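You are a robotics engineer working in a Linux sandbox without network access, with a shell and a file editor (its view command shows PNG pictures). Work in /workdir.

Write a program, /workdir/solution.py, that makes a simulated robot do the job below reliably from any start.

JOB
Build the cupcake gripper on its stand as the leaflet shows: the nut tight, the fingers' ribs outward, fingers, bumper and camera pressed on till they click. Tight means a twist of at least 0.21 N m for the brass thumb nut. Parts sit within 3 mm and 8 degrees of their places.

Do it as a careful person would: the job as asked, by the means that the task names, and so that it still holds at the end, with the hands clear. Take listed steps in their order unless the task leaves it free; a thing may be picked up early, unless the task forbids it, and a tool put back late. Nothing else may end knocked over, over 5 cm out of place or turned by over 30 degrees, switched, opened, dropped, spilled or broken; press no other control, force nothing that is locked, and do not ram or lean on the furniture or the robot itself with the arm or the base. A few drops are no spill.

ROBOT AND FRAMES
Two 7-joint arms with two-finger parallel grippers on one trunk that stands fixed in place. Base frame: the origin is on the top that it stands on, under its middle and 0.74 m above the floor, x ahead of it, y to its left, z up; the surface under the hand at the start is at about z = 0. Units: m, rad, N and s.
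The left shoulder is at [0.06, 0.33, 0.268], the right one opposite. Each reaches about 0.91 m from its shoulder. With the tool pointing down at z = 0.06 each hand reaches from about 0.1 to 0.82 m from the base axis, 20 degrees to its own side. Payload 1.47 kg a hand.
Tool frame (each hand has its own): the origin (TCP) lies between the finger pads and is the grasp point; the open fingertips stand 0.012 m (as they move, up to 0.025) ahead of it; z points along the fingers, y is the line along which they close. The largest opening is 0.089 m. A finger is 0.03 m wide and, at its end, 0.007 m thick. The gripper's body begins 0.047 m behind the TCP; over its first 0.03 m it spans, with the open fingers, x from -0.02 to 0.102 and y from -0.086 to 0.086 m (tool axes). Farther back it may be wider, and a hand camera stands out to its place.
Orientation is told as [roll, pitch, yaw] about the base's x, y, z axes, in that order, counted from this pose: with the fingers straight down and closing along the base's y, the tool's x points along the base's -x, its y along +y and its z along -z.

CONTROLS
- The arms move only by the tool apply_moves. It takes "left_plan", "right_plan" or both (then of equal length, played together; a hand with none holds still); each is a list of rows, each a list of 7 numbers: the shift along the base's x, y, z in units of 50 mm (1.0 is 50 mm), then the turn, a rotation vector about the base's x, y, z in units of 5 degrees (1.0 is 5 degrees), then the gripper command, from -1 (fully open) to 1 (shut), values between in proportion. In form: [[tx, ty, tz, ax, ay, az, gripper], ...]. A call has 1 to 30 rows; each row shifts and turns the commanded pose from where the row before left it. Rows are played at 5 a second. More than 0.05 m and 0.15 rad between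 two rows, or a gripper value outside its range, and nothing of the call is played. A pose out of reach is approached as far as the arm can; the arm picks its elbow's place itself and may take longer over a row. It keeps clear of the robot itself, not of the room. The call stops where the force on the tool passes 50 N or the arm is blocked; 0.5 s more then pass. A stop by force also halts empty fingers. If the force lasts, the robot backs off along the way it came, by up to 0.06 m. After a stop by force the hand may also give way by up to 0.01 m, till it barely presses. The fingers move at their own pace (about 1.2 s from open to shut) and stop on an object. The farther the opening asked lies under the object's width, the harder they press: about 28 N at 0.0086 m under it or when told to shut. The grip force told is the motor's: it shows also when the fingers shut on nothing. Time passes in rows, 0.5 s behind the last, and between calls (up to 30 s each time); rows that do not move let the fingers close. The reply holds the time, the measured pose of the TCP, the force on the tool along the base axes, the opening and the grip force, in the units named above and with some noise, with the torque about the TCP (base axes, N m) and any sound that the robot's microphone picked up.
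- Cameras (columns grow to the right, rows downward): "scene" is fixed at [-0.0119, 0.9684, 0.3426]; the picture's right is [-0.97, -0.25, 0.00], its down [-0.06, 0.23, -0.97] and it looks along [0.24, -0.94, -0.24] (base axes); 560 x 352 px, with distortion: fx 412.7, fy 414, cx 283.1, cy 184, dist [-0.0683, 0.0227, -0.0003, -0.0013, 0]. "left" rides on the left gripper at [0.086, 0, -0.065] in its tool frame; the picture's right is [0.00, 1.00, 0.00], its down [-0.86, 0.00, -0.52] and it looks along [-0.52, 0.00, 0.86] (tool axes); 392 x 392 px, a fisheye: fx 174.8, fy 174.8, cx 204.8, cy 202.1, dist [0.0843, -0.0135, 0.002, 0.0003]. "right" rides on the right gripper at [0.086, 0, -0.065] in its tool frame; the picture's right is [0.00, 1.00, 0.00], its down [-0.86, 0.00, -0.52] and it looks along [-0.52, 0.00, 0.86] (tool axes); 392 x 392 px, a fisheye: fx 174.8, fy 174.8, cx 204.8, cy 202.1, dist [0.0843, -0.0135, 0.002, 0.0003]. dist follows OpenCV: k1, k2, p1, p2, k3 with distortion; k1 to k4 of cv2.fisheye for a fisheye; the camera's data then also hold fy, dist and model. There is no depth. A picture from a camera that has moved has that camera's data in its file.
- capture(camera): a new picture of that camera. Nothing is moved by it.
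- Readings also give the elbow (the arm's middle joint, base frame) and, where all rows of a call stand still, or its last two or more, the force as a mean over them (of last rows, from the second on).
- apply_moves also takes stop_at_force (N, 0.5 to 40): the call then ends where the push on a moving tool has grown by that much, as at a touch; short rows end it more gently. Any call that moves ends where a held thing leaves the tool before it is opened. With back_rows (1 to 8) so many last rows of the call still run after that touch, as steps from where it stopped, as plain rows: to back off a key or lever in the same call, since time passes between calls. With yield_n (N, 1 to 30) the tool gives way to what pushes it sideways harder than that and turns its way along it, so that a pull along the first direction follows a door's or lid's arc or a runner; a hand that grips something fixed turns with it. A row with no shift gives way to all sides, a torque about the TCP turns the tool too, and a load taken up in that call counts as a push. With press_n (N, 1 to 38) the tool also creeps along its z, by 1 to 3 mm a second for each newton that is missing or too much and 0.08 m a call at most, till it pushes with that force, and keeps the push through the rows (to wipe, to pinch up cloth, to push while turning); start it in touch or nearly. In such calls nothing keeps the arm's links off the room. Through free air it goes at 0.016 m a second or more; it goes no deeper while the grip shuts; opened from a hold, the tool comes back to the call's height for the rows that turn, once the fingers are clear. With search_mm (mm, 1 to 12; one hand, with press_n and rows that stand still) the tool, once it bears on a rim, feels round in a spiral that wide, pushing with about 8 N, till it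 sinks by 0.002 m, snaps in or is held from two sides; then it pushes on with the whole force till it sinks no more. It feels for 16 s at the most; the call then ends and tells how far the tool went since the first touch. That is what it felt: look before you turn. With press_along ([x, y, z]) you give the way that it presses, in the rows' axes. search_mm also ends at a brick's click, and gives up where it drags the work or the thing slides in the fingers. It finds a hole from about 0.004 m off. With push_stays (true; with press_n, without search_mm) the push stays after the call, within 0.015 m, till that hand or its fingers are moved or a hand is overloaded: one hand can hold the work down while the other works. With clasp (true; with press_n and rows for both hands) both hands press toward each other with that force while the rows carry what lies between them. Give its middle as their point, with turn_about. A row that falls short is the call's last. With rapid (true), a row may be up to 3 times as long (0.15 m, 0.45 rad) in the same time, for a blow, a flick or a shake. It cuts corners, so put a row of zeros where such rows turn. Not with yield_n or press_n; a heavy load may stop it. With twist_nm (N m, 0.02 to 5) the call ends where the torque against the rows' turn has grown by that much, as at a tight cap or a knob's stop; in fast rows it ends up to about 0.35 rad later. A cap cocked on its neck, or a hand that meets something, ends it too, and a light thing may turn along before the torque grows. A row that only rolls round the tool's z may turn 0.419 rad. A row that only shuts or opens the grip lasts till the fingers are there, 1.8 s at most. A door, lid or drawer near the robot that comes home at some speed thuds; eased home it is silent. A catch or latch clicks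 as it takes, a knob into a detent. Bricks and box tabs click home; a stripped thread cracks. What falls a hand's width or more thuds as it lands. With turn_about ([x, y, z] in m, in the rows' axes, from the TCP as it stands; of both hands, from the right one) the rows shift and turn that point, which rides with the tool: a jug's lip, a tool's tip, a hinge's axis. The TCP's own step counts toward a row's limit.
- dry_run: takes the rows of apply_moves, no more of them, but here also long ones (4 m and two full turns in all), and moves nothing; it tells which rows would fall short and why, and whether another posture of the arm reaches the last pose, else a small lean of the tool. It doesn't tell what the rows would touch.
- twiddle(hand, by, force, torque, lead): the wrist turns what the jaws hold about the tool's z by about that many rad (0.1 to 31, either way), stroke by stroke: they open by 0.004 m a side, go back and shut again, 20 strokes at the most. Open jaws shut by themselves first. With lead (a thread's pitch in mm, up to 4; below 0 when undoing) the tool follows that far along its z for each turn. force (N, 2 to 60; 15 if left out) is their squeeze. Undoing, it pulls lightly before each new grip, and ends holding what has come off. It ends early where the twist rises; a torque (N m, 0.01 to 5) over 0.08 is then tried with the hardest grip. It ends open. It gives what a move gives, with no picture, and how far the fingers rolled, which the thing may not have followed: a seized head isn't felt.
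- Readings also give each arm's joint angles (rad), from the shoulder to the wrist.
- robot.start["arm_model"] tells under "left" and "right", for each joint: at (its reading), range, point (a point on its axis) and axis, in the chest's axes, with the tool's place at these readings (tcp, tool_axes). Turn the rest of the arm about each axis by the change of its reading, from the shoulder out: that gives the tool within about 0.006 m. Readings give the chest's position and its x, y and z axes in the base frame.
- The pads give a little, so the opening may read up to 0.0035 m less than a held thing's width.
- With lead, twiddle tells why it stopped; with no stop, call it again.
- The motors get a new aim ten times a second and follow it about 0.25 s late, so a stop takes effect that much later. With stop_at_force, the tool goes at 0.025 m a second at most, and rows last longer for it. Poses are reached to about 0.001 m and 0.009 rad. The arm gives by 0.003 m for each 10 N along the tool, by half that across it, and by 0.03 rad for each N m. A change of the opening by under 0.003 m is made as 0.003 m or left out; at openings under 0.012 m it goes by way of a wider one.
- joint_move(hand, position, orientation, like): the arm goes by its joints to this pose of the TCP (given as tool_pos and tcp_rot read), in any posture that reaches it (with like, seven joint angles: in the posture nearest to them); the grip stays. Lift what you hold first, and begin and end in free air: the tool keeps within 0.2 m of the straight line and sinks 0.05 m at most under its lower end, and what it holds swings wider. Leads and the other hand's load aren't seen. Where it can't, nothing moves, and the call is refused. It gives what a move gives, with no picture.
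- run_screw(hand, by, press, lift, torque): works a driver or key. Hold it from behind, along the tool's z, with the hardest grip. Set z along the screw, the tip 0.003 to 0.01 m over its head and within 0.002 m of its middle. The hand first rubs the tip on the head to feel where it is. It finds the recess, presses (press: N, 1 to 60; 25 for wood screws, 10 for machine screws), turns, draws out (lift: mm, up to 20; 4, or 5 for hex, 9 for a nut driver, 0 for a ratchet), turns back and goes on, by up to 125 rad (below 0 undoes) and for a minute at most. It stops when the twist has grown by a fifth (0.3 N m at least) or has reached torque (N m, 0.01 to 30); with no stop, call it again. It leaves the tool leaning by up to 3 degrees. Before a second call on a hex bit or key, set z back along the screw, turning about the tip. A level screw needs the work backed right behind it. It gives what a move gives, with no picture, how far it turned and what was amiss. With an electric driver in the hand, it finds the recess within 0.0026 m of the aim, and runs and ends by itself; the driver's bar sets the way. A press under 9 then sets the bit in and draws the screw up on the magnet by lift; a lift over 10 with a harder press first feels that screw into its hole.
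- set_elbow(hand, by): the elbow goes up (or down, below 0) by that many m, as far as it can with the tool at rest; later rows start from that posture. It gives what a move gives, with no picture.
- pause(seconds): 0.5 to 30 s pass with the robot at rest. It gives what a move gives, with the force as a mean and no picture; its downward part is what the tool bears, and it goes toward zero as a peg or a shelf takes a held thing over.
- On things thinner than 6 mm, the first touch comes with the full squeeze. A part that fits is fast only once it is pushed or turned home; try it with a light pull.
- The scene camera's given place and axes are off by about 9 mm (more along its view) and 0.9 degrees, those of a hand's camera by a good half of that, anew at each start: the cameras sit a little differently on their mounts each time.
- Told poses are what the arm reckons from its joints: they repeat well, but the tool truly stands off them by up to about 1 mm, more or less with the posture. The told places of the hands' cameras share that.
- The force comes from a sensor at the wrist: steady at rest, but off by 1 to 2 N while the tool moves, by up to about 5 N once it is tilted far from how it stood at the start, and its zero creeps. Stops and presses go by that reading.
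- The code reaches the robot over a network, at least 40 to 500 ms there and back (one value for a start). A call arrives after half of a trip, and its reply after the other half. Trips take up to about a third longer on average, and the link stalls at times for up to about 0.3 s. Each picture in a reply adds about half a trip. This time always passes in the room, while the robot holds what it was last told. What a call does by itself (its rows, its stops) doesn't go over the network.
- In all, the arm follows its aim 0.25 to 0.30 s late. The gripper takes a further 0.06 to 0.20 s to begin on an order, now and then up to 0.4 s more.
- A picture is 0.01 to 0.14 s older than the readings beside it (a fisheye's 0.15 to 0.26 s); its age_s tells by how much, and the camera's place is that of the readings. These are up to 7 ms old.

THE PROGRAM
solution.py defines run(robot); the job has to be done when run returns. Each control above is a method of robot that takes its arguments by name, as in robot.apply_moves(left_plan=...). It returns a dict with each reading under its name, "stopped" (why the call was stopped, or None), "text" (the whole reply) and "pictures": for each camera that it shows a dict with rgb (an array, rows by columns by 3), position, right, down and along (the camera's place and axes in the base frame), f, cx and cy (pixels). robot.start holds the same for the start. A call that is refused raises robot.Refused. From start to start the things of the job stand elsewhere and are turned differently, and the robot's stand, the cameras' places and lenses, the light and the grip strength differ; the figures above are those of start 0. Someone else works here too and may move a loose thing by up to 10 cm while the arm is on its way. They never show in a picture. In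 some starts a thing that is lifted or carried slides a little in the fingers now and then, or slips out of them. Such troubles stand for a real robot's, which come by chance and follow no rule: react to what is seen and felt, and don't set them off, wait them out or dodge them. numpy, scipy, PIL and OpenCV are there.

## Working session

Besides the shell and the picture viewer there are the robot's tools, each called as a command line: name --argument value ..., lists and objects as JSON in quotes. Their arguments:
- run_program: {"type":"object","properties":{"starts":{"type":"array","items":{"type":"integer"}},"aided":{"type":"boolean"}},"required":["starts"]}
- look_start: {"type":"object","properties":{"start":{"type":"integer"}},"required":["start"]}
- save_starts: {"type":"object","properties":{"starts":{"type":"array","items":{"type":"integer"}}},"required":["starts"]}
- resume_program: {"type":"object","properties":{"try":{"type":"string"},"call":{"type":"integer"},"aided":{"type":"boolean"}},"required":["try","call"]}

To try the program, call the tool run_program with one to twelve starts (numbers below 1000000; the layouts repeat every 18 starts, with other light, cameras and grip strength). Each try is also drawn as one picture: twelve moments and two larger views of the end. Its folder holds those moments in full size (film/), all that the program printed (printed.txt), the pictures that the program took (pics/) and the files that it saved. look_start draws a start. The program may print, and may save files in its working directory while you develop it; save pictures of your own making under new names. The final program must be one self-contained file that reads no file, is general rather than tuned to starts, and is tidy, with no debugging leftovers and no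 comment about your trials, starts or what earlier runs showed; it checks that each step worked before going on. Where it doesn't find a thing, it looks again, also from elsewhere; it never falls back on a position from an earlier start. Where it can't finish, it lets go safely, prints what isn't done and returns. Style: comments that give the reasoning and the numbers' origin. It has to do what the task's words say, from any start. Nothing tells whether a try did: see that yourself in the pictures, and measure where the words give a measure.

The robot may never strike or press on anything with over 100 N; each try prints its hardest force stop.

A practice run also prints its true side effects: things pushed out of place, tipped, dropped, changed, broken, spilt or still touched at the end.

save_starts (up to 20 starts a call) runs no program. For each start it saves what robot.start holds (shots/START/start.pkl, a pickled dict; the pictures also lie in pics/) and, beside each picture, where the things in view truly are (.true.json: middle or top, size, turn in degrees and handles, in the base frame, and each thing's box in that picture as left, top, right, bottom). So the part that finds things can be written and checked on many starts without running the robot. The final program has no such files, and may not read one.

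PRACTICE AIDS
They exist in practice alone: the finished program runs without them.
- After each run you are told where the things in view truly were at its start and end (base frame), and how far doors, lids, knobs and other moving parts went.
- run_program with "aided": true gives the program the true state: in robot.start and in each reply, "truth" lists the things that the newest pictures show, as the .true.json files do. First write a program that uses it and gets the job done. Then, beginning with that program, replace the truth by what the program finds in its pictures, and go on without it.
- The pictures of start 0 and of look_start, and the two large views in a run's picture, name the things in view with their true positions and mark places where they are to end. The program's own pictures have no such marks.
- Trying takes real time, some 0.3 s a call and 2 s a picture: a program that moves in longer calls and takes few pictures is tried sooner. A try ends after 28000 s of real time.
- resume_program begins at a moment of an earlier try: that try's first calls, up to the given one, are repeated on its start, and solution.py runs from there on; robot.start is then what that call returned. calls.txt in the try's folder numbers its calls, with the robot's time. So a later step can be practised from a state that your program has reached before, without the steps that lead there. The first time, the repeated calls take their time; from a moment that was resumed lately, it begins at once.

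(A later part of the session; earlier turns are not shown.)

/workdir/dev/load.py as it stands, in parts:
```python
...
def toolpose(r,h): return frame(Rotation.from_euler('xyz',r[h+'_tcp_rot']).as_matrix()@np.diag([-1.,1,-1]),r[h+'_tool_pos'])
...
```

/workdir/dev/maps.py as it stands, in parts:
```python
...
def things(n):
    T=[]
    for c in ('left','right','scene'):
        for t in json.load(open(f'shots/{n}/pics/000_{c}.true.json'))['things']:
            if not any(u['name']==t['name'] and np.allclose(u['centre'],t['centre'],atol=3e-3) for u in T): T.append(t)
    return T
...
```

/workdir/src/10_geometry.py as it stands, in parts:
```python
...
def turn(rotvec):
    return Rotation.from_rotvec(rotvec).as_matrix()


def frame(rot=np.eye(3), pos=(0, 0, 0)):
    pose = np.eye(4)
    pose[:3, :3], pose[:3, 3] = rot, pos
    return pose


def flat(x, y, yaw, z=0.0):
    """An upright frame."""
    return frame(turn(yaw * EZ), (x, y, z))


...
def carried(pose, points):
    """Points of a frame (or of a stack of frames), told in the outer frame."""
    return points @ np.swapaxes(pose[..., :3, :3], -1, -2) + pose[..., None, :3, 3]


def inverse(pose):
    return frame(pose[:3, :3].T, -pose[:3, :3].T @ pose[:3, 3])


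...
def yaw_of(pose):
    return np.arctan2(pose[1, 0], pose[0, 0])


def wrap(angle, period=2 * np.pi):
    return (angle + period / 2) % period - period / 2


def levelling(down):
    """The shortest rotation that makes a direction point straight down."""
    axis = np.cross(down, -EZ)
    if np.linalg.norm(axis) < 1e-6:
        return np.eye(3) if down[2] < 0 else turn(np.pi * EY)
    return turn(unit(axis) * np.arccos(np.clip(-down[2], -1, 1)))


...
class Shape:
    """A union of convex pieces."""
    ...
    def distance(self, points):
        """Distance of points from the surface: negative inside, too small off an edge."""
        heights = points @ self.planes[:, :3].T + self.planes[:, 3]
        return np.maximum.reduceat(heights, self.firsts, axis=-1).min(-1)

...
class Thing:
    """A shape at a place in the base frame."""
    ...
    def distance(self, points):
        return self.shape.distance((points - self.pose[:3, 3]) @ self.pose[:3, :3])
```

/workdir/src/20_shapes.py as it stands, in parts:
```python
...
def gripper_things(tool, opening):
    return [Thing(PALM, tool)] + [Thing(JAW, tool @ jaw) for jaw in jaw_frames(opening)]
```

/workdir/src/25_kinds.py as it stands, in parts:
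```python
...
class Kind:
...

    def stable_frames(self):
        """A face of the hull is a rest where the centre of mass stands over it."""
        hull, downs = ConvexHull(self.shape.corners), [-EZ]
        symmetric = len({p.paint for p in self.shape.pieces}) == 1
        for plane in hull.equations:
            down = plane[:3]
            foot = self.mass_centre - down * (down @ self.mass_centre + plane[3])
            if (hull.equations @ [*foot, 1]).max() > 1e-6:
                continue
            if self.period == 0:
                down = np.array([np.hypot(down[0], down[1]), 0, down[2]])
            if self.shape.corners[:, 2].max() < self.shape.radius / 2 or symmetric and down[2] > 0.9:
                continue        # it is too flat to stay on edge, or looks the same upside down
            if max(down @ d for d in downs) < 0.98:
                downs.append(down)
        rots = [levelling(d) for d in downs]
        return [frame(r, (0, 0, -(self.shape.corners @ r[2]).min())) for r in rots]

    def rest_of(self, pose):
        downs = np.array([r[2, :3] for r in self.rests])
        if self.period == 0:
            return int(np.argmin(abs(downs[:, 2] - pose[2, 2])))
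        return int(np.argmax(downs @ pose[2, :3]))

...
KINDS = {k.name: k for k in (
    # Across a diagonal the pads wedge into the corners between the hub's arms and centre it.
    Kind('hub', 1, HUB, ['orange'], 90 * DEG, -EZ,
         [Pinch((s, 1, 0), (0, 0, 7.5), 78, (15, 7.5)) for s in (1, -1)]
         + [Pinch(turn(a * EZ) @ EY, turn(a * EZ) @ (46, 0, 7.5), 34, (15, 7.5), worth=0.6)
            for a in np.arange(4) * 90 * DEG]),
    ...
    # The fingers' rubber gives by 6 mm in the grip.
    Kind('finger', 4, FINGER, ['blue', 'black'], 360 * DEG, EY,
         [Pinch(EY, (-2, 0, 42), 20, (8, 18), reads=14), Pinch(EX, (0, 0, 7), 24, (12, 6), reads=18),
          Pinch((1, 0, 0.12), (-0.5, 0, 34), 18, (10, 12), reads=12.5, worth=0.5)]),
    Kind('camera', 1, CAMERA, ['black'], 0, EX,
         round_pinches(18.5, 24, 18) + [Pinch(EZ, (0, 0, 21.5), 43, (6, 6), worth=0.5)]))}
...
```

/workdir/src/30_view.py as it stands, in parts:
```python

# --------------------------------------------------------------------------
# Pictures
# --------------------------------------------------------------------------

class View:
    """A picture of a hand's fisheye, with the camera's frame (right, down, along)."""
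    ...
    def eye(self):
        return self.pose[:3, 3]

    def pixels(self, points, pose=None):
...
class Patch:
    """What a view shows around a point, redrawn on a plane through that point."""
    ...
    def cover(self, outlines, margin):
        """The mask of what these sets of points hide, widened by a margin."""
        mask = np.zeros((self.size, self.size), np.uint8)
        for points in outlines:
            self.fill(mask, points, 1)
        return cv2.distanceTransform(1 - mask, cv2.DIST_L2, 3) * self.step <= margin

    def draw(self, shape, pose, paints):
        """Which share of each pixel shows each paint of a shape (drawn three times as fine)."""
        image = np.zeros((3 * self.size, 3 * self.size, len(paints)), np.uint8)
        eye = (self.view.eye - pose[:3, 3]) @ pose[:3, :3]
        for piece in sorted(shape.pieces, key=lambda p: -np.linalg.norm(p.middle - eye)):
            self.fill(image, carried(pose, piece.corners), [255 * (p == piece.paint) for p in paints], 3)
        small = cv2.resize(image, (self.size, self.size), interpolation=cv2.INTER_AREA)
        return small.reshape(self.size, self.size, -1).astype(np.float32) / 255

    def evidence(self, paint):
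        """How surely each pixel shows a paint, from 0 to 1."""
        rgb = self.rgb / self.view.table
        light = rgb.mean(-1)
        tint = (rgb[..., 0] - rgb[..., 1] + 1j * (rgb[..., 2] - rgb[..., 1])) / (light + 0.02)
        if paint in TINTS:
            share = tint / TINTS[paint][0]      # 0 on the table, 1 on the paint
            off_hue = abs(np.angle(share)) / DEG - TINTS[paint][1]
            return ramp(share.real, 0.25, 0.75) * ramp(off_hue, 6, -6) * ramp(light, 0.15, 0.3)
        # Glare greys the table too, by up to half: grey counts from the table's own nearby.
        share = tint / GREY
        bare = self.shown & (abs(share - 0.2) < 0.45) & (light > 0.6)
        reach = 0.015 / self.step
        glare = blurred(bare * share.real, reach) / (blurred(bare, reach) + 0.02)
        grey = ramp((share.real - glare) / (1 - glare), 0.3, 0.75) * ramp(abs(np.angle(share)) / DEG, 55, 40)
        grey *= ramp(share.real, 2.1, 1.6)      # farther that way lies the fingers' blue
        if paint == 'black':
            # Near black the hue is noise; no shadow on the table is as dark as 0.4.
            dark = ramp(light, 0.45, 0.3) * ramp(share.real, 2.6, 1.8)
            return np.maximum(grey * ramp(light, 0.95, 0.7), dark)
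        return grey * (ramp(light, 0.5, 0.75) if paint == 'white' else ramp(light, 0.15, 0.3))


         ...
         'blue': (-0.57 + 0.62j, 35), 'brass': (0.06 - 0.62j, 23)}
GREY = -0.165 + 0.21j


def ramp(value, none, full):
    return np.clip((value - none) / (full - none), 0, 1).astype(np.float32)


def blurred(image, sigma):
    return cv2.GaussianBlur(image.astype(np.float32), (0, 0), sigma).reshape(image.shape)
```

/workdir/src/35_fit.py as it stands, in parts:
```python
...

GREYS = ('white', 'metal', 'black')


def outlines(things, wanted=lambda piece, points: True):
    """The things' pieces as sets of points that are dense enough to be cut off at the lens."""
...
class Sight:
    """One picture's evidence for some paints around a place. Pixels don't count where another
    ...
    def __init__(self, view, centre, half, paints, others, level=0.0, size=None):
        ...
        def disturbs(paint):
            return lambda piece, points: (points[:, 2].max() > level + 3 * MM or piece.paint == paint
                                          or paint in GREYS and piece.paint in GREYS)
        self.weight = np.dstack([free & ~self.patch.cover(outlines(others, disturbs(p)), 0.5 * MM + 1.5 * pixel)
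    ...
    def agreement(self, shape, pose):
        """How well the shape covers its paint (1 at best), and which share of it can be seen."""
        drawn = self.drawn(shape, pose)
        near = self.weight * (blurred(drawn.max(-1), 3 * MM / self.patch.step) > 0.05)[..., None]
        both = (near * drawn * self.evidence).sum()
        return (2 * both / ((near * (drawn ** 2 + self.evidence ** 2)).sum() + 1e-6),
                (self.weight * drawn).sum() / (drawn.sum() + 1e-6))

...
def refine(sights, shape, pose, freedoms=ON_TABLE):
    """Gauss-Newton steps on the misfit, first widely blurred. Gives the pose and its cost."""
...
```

View /workdir/tmp/a.png

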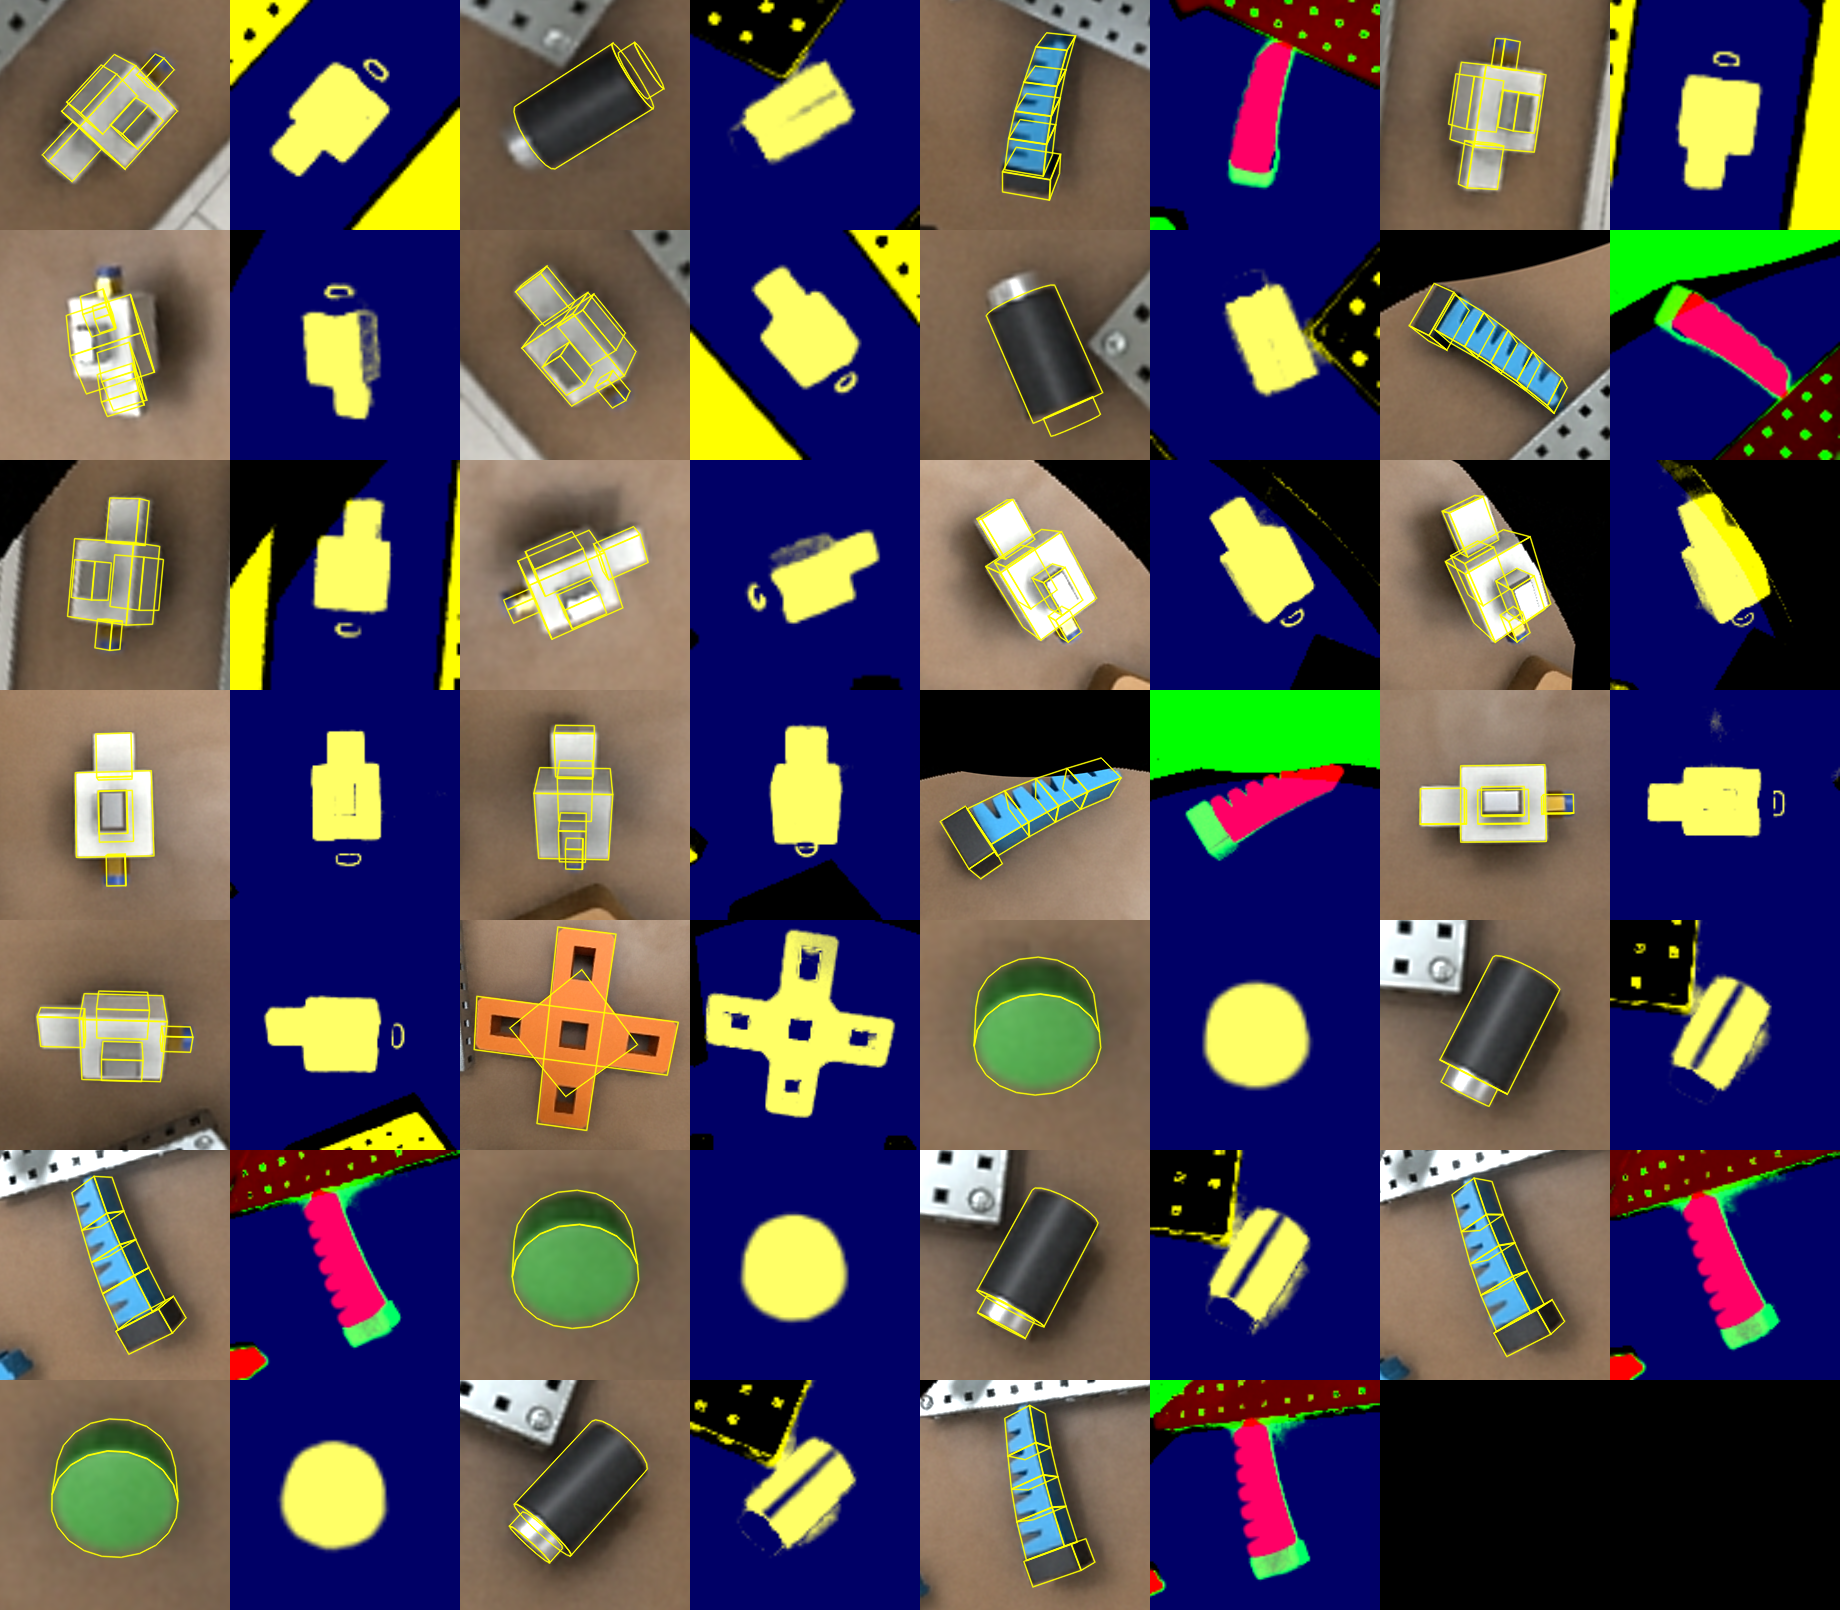

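```bash
cd /workdir && python3 - <<'E'
s=open('src/25_kinds.py').read()
i=s.index('    def stable_frames'); j=s.index('    def rest_of')
s=s[:i]+'''    def stable_frames(self):
        """A face of the hull is a rest where any tilt of 10 degrees lifts the centre of mass."""
        arms, downs = self.shape.corners - self.mass_centre, [-EZ]
        reversible = len({p.paint for p in self.shape.pieces}) == 1 and self.name != 'bumper'
        too_flat = self.shape.corners[:, 2].max() < self.shape.radius / 2       # to stay on its edge
        tilts = np.array([turn(10 * DEG * turn(a * EZ) @ EX) @ -EZ for a in np.arange(0, 360, 45) * DEG])
        for down in ConvexHull(arms).equations[:, :3]:
            if self.period == 0:
                steady = down[1] == 0 or down[0] > 0.98 * np.hypot(down[0], down[1])
                down = np.array([np.hypot(down[0], down[1]), 0, down[2]])
                steady &= abs(down[2]) < 0.01 or abs(down[2]) > 0.99
            else:
                steady = (arms @ (tilts @ levelling(down)).T).max(0).min() > (arms @ down).max()
            if steady and not too_flat and not (reversible and down[2] > 0.9) \\
                    and max(down @ d for d in downs) < 0.98:
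                downs.append(down)
        rots = [levelling(d) for d in downs]
        return [frame(r, (0, 0, -(self.shape.corners @ r[2]).min())) for r in rots]

'''+s[j:]
s=s.replace("""                steady = down[1] == 0 or down[0] > 0.98 * np.hypot(down[0], down[1])
                down = np.array([np.hypot(down[0], down[1]), 0, down[2]])
                steady &= abs""","""                down = np.array([np.hypot(down[0], down[1]), 0, down[2]])
                steady = abs""")
s=s.replace("['blue', 'black']","['blue', 'cool']").replace("CAMERA, ['black']","CAMERA, ['black', 'grey']")
open('src/25_kinds.py','w').write(s)
s=open('src/30_view.py').read()
s=s.replace("[255 * (p == piece.paint) for p in paints]","[255 * shows_as(piece.paint, p) for p in paints]")
s=s.replace("""        grey *= ramp(share.real, 2.1, 1.6)      # farther that way lies the fingers' blue
        if paint == 'black':
            # Near black the hue is noise; no shadow on the table is as dark as 0.4.
            dark = ramp(light, 0.45, 0.3) * ramp(share.real, 2.6, 1.8)
            return np.maximum(grey * ramp(light, 0.95, 0.7), dark)
        return grey * (ramp(light, 0.5, 0.75) if paint == 'white' else ramp(light, 0.15, 0.3))
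""","""        dark = ramp(light, 0.45, 0.3)       # near black the hue is noise; no shadow is as dark
        if paint == 'cool':
            return np.maximum(grey, dark)
        not_blue = ramp(share.real, 2.3, 1.7)       # the fingers' blue lies on beyond grey
        if paint == 'white':
            return not_blue * grey * ramp(light, 0.5, 0.75)
        return not_blue * np.maximum(grey * (ramp(light, 0.95, 0.7) if paint == 'black' else 1), dark)
""")
s=s.replace("""GREY = -0.165 + 0.21j
""","""GREY = -0.165 + 0.21j
GREYS = ('white', 'metal', 'black')


def shows_as(paint, sought):
    return paint in {'grey': GREYS, 'cool': (*GREYS, 'blue')}.get(sought, (sought,))
""")
open('src/30_view.py','w').write(s)
s=open('src/35_fit.py').read()
s=s.replace("""GREYS = ('white', 'metal', 'black')


""","\n",1).replace("# --------------------------------------------------------------------------\n\n\n","# --------------------------------------------------------------------------\n\n")
s=s.replace("""            return lambda piece, points: (points[:, 2].max() > level + 3 * MM or piece.paint == paint
                                          or paint in GREYS and piece.paint in GREYS)""","""            alike = 'grey' if paint in GREYS else paint
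            return lambda piece, points: points[:, 2].max() > level + 3 * MM or shows_as(piece.paint, alike)""")
open('src/35_fit.py','w').write(s)
E
cat > src/40_finders.py <<'E'


# --------------------------------------------------------------------------
# Finding the stand, the leaflet, the board and the loose parts
# --------------------------------------------------------------------------

ROBOT_BODY = [Thing(MAST, np.eye(4))] + [Thing(COLUMN, flat(0.06, y, 0)) for y in (0.33, -0.33)]


def map_of(view, height, step, known, margin=4 * MM):
    """A view as a map on a level plane, and where nothing known stands in the way on it."""
    half = 1.5 * (view.eye[2] - height)     # out to 56 degrees from straight down
    patch = Patch(view, np.array([*view.eye[:2], height]), half, int(2 * half / step), level=True)
    return patch, patch.shown & ~patch.cover(outlines(view.own + known), margin)


def plate_guesses(view):
    """Grey spots of the plate's size with the table around them, as (score, place)."""
    patch, free = map_of(view, PLATE_TOP, 4 * MM, ROBOT_BODY, 15 * MM)
    radius = np.hypot(*np.indices((81, 81)) - 40) * patch.step
    core, ring = radius < 0.07, abs(radius - 0.135) < 0.02      # the plate's corners are at 0.107
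    grey = np.where(free, patch.evidence('grey'), 0.5).astype(np.float32)
    scores = cv2.filter2D(grey, -1, core / core.sum() - ring / ring.sum(), borderType=cv2.BORDER_REPLICATE)
    peaks = np.argwhere((scores == ndimage.maximum_filter(scores, 41)) & (scores > 0.45))
    return [(scores[row, col], patch.points(col, row)) for row, col in peaks]


def hole_spots(view, centre):
    """The middles of the small dark spots around a place, on the plane of the plate's top."""
    patch = Patch(view, np.array([*centre[:2], PLATE_TOP]), 0.14, 400, level=True)
    light = blurred(patch.rgb.mean(-1), 1)
    depth = 1 - light / (cv2.morphologyEx(light, cv2.MORPH_CLOSE, np.ones((15, 15))) + 1)
    peak = ndimage.maximum_filter(depth, 15)
    labels, count = ndimage.label((depth > 0.5 * peak) & (peak > 0.15))
    usable = patch.shown & ~patch.cover(outlines(view.own), 8 * MM)
    spots = []
    for index, where in enumerate(ndimage.find_objects(labels), 1):
        blob = labels[where] == index
        # The holes are about 5 mm wide.
        if 10 < blob.sum() * (patch.step / MM) ** 2 < 50 and max(blob.shape) < 13 and usable[where].all():
            row, col = ndimage.center_of_mass(depth[where] * blob)
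            spots.append(patch.points(col + where[1].start, row + where[0].start))
    return np.array(spots).reshape(-1, 3)


def hole_grid(spots):
    """The plate's frame (x toward some corner) from the spots, or None. The camera's height
    may be 7 % off before it is calibrated, so the pitch is sought too, and given as a share."""
    if len(spots) < 40:
        return None
    places = spots[:, 0] + 1j * spots[:, 1]
    steps = (HOLE_PITCH * np.arange(0.9, 1.1, 0.01)[:, None] * np.exp(1j * np.arange(0, 90, 0.5) * DEG)).ravel()
    counted = places / steps[:, None]
    phases = np.exp(2j * np.pi * counted.real).mean(1), np.exp(2j * np.pi * counted.imag).mean(1)
    best = np.argmax(np.minimum(abs(phases[0]), abs(phases[1])))
    offset = (np.angle(phases[0][best]) + 1j * np.angle(phases[1][best])) / (2 * np.pi)
    index = np.round(counted[best] - offset)
    index = index[abs(counted[best] - offset - index) < 0.2]
    if len(index) < 40:
        return None
    # The 12 x 12 window that holds most holes must be the only one, or a rim row is unseen.
    start = np.round(index.mean()) + 0.5 + 0.5j
    middles = (start + np.arange(-4, 4)[:, None] + 1j * np.arange(-4, 4)).ravel()
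    off = index - middles[:, None]
    counts = (np.maximum(abs(off.real), abs(off.imag)) < 6).sum(1)
    if counts.max() < 40 or counts.max() - np.sort(counts)[-2] < 3:
        return None
    middle = (middles[counts.argmax()] + offset) * steps[best]
    return flat(middle.real, middle.imag, np.angle(steps[best]) + 45 * DEG), abs(steps[best]) / HOLE_PITCH


def holes_at(spots, plate, scale=1.0):
    """Which spots are holes, and those holes' true places in the stand's frame."""
    square = turn(45 * DEG * EZ)
    index = (carried(inverse(plate), spots) @ square.T)[:, :2] / (HOLE_PITCH * scale)
    nearest = np.floor(index) + 0.5
    good = (abs(index - nearest).max(1) < 0.2) & (abs(nearest).max(1) < 6) & (abs(nearest).min(1) < 5)
    return good, np.column_stack([nearest[good] * HOLE_PITCH, np.full(good.sum(), PLATE_TOP)]) @ square


def calibrate(views, centre):
    """A hand camera sits up to 15 mm and a degree off its told place. Its error and the
    plate's frame follow together from the holes as seen from several sides.
    Gives (correction, plate, holes seen by each view), or None."""
    seen, first = [], None
    for view in views:
        spots = hole_spots(view, centre)
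        grid = hole_grid(spots)
        if grid:
            first = grid[0] if first is None else first
            yaw = yaw_of(first) + wrap(yaw_of(grid[0]) - yaw_of(first), 90 * DEG)
            good, holes = holes_at(spots, flat(*grid[0][:2, 3], yaw), grid[1])
            seen.append((view, holes, view.pixels(spots[good])))
    if len(seen) < 3:
        return None

    def errors(x):
        mount, plate = frame(turn(x[3:6]), x[:3]), flat(*x[6:])
        return [view.pixels(carried(plate, holes), view.told @ mount) - pixels for view, holes, pixels in seen]

    x = np.array([0, 0, 0, 0, 0, 0, *first[:2, 3], yaw_of(first)])
    while len(seen) >= 3:
        x = least_squares(lambda x: np.concatenate([*errors(x)], axis=None), x, loss='soft_l1',
                          f_scale=0.5, x_scale='jac').x
        sizes = [np.median(np.linalg.norm(e, axis=1)) for e in errors(x)]
        if max(sizes) < 1.5:        # pixels; a grid counted a row off is 10 or more out
            sides = np.array([view.told[:2, 0] for view, _, _ in seen])
            if np.linalg.norm(sides.mean(0)) > 0.75:
                return None         # all from one side: the camera's shift and the plate's are one
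            return frame(turn(x[3:6]), x[:3]), flat(*x[6:]), [(view, holes) for view, holes, _ in seen]
        del seen[int(np.argmax(sizes))]
    return None


def bracket_side(plate, seen):
    """The stand's frame: of the plate's four turns, the one whose bracket hides no hole that was seen."""
    def clashes(stand):
        count = 0
        for view, holes in seen:
            holes = carried(plate, holes)
            crossings = holes + (view.eye - holes) * (BRACKET.middle[2] - PLATE_TOP) / (view.eye[2] - PLATE_TOP)
            count += (Thing(Shape(BRACKET), stand).distance(crossings) < 0).sum()
        return count
    return min((plate @ flat(0, 0, k * 90 * DEG) for k in range(4)), key=clashes)


def find_leaflet(views, stand):
    """The leaflet faces the stand, so the nearest point of the largest pale area is on its foot."""
    known, best = ROBOT_BODY + [stand], (0, None)
    for view in views:
        patch, free = map_of(view, 0, 5 * MM, known, 20 * MM)
        labels, count = ndimage.label(ndimage.binary_opening(free & (patch.evidence('white') > 0.5), iterations=4))
        for index in range(1, count + 1):
            points = patch.points(*np.nonzero(labels == index)[::-1]) - stand.pose[:3, 3]
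            away = np.linalg.norm(points, axis=1)
            area = (away < 0.4).sum() * patch.step ** 2
            if area > max(best[0], 0.015):
                best = area, points[away < away.min() + 15 * MM].mean(0)
    if best[1] is None:
        return None
    pose = flat(*(stand.pose[:2, 3] + best[1][:2]), np.arctan2(best[1][1], best[1][0]))
    sights = [Sight(view, pose[:3, 3], 0.4, ['white'], known, size=128) for view in views]
    sights = sorted(sights, key=lambda s: -s.agreement(LEAFLET, pose)[1])[:4]
    for _ in range(3):
        pose = refine(sights, LEAFLET, pose)[0]
    return Thing(LEAFLET, pose) if max(s.agreement(LEAFLET, pose)[0] for s in sights) > 0.7 else None


def find_board(views, known):
    """The board differs little from the table in hue: it is matched as a pattern, a third
    brighter than the table, with four dark slots 50 mm apart."""
    best = (0.6, None)
    for view in views:
        patch, free = map_of(view, 15 * MM, 4 * MM, known)
        plain = free & (np.maximum(patch.evidence('orange'), patch.evidence('white')) < 0.5)
        red = np.where(plain, patch.rgb[..., 0] / view.table[0], 1).astype(np.float32)
        offsets = (np.indices((67, 67))[::-1] - 33).transpose(1, 2, 0) * patch.step @ patch.axes[:2, :2].T
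        for yaw in np.arange(0, 180, 5) * DEG:
            along, across = abs(offsets @ turn(yaw * EZ)[:2, :2]).transpose(2, 0, 1) / MM
            slots = (abs(abs(along - 50) - 25) < 6.5) & (across < 9.5)
            pattern = blurred(1 + 0.35 * ((along < 112) & (across < 33)) - 0.9 * slots, 0.7)
            scores = cv2.matchTemplate(red, pattern, cv2.TM_CCOEFF_NORMED)
            row, col = np.unravel_index(scores.argmax(), scores.shape)
            if scores.max() > best[0]:
                best = scores.max(), Thing(BOARD, flat(*patch.points(col + 33, row + 33)[:2], yaw))
    return best[1]


def blobs(view, kind, known):
    """Places where a view shows about as much of a kind's paint as one part or a few would."""
    patch, free = map_of(view, 12 * MM, view.eye[2] / 200, known)
    paint = ndimage.binary_opening(free & (patch.evidence(kind.paints[0]) > 0.5), iterations=1)
    labels, count = ndimage.label(paint)
    places = []
    for index, where in enumerate(ndimage.find_objects(labels), 1):
        rows, cols = np.nonzero(labels[where] == index)
        if 0.15 < len(rows) * patch.step ** 2 / kind.shape.radius ** 2 < 10:
            places.append(patch.points(cols.mean() + where[1].start, rows.mean() + where[0].start))
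    return places
E
cat > /tmp/z.py <<'E'
exec(open('dev/load.py').read())
import time
from maps import things
for k in KINDS.values(): print(k.name,k.usual,[np.round(-r[2,:3],2).tolist() for r in k.rests],len(k.skin))
L=pickle.load(open('runs/003_start0/log.pkl','rb'))[:6]; V=[]
for tag,p,r in L:
    v=View(p); v.own=gripper_things(toolpose(r,'left'),r['left_width']); V.append(v)
t=time.time(); C,plate,seen=calibrate(V,np.array([0.33,0.07])); print(C[:3,3],plate[:3,3],[len(s[1]) for s in seen],yaw_of(bracket_side(plate,seen))/DEG,time.time()-t)
ims=[]
for n in range(18):
    s=pickle.load(open(f'shots/{n}/start.pkl','rb')); V=[]; t=time.time()
    own=sum([gripper_things(toolpose(s,h),OPEN) for h in HANDS],[])
    for h in HANDS:
        v=View(s['pictures'][h]); v.own=own; V.append(v)
    g=sorted(sum([plate_guesses(v) for v in V],[]),key=lambda a:-a[0])
    st=Thing(Shape(rod(108,(0,66),'metal')),flat(*g[0][1][:2],0)); lf=find_leaflet(V,st); b=find_board(V,ROBOT_BODY+[st]+[lf]*(lf is not None))
    tl=[q for q in things(n) if 'leaf' in q['name']][0]; tb=[q for q in things(n) if 'board' in q['name']]
    print(n,[(round(float(a),2),p[:2].round(2).tolist()) for a,p in g[:3]],'leaf',lf and ((lf.middle-tl['centre'])[:2].round(3),round(wrap(yaw_of(lf.pose)-(tl['yaw']+90)*DEG)/DEG,1)),'board',b and (b.middle[:2].round(3),round(yaw_of(b.pose)/DEG)),tb and tb[0]['centre'],round(time.time()-t,1))
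E
python3 /tmp/z.py
```

```text
hub 0 [[-0.0, -0.0, -1.0]] 1118
mount 0 [[-0.0, -0.0, -1.0], [0.63, 0.27, 0.73], [0.63, -0.27, 0.73], [0.0, 1.0, -0.0], [0.65, -0.0, 0.76], [0.0, -1.0, -0.0], [-0.65, -0.0, 0.76], [0.0, -0.0, 1.0], [-0.56, -0.0, -0.83], [0.8, -0.0, -0.6]] 226
disc 0 [[-0.0, -0.0, -1.0]] 290
nut 0 [[-0.0, -0.0, -1.0], [1.0, -0.0, -0.0]] 130
bumper 0 [[-0.0, -0.0, -1.0], [1.0, -0.0, -0.0], [0.0, -0.0, 1.0]] 138
finger 7 [[-0.0, -0.0, -1.0], [-0.45, -0.89, 0.0], [-0.45, 0.89, 0.0], [0.39, -0.91, 0.12], [0.39, 0.91, 0.12], [-1.0, 0.0, -0.05], [-0.0, -1.0, -0.0], [-0.0, 1.0, 0.03], [0.99, -0.0, 0.14]] 381
camera 1 [[-0.0, -0.0, -1.0], [1.0, -0.0, -0.0], [0.0, -0.0, 1.0]] 228
[0.0029807  0.00459509 0.0105494 ] [0.33976157 0.06970459 0.        ] [98, 93, 99, 95, 92, 92] -135.20261490349645 0.32860493659973145
0 [(0.95, [0.34, 0.06]), (0.95, [0.35, 0.06]), (0.52, [0.57, 0.24])] leaf (array([-0.002,  0.   ]), np.float64(1.2)) board (array([0.256, 0.293]), 90) [0.25, 0.305, 0.008] 0.2
1 [(0.92, [0.34, -0.08]), (0.87, [0.35, -0.09]), (0.64, [0.57, -0.23])] leaf (array([-0.009,  0.004]), np.float64(-2.3)) board None [0.25, 0.155, 0.008] 0.2
2 [(0.99, [0.35, -0.04]), (0.99, [0.35, -0.04]), (0.98, [0.35, -0.03])] leaf (array([-0.003,  0.006]), np.float64(1.0)) board (array([0.254, 0.207]), 90) [0.25, 0.205, 0.008] 0.2
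3 [(0.91, [0.34, 0.08]), (0.9, [0.33, 0.08]), (0.5, [0.61, -0.13])] leaf (array([-0.004, -0.   ]), np.float64(-0.5)) board (array([0.249, 0.307]), 90) [0.25, 0.305, 0.008] 0.2
4 [(0.97, [0.34, -0.09]), (0.91, [0.34, -0.1]), (0.61, [0.57, -0.21])] leaf (array([-0.005, -0.004]), np.float64(-0.6)) board (array([0.247, 0.154]), 90) [0.25, 0.155, 0.008] 0.2
5 [(0.97, [0.33, -0.02]), (0.97, [0.34, -0.02]), (0.53, [0.64, 0.69])] leaf (array([-0.002, -0.002]), np.float64(2.2)) board (array([0.25 , 0.202]), 90) [0.25, 0.205, 0.008] 0.2
6 [(0.96, [0.29, -0.08]), (0.65, [0.53, -0.23]), (0.63, [0.3, -0.1])] leaf (array([-0.01 ,  0.008]), np.float64(-1.2)) board None [] 0.2
7 [(0.91, [0.56, -0.04]), (0.9, [0.57, -0.04]), (0.66, [0.47, -0.3])] leaf (array([ 0.015, -0.002]), np.float64(2.3)) board None [] 0.2
8 [(0.95, [0.34, 0.07]), (0.95, [0.34, 0.07]), (0.58, [0.6, -0.08])] leaf (array([-0.01 ,  0.002]), np.float64(1.7)) board (array([0.25 , 0.295]), 90) [] 0.3
9 [(0.94, [0.29, -0.02]), (0.92, [0.3, -0.02]), (0.61, [0.5, 0.49])] leaf (array([-0.006, -0.008]), np.float64(-0.7)) board None [] 0.2
10 [(0.99, [0.56, -0.04]), (0.93, [0.55, -0.03]), (0.62, [0.42, -0.29])] leaf (array([0.006, 0.01 ]), np.float64(1.2)) board None [] 0.2
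11 [(0.96, [0.26, 0.01]), (0.85, [0.27, 0.0]), (0.49, [0.39, 0.19])] leaf (array([-0.012, -0.007]), np.float64(-0.0)) board None [] 0.2
12 [(0.98, [0.34, 0.09]), (0.98, [0.36, 0.08]), (0.51, [0.62, 0.85])] leaf (array([0.005, 0.002]), np.float64(2.1)) board (array([0.462, 0.315]), 45) [0.463, 0.322, 0.008] 0.2
13 [(0.95, [0.33, -0.02]), (0.94, [0.34, -0.02]), (0.54, [0.65, 0.71])] leaf (array([-0.004, -0.002]), np.float64(0.7)) board (array([0.248, 0.208]), 90) [0.25, 0.205, 0.008] 0.2
14 [(0.94, [0.33, -0.12]), (0.91, [0.35, -0.12]), (0.63, [0.59, -0.25])] leaf (array([-0.003,  0.002]), np.float64(-1.5)) board (array([0.248, 0.106]), 90) [0.25, 0.105, 0.008] 0.2
15 [(0.98, [0.41, -0.15]), (0.98, [0.41, -0.15]), (0.48, [0.44, 0.15])] leaf (array([-0.002, -0.004]), np.float64(-2.6)) board None [0.173, -0.032, 0.008] 0.2
16 [(0.95, [0.33, -0.19]), (0.91, [0.34, -0.19]), (0.57, [0.59, -0.32])] leaf (array([-0.007,  0.001]), np.float64(1.6)) board (array([0.247, 0.051]), 90) [0.25, 0.055, 0.008] 0.2
17 [(0.94, [0.28, 0.11]), (0.87, [0.3, 0.11]), (0.6, [0.9, -0.01])] leaf (array([-0.013,  0.   ]), np.float64(2.4)) board None [0.2, 0.355, 0.008] 0.2
```

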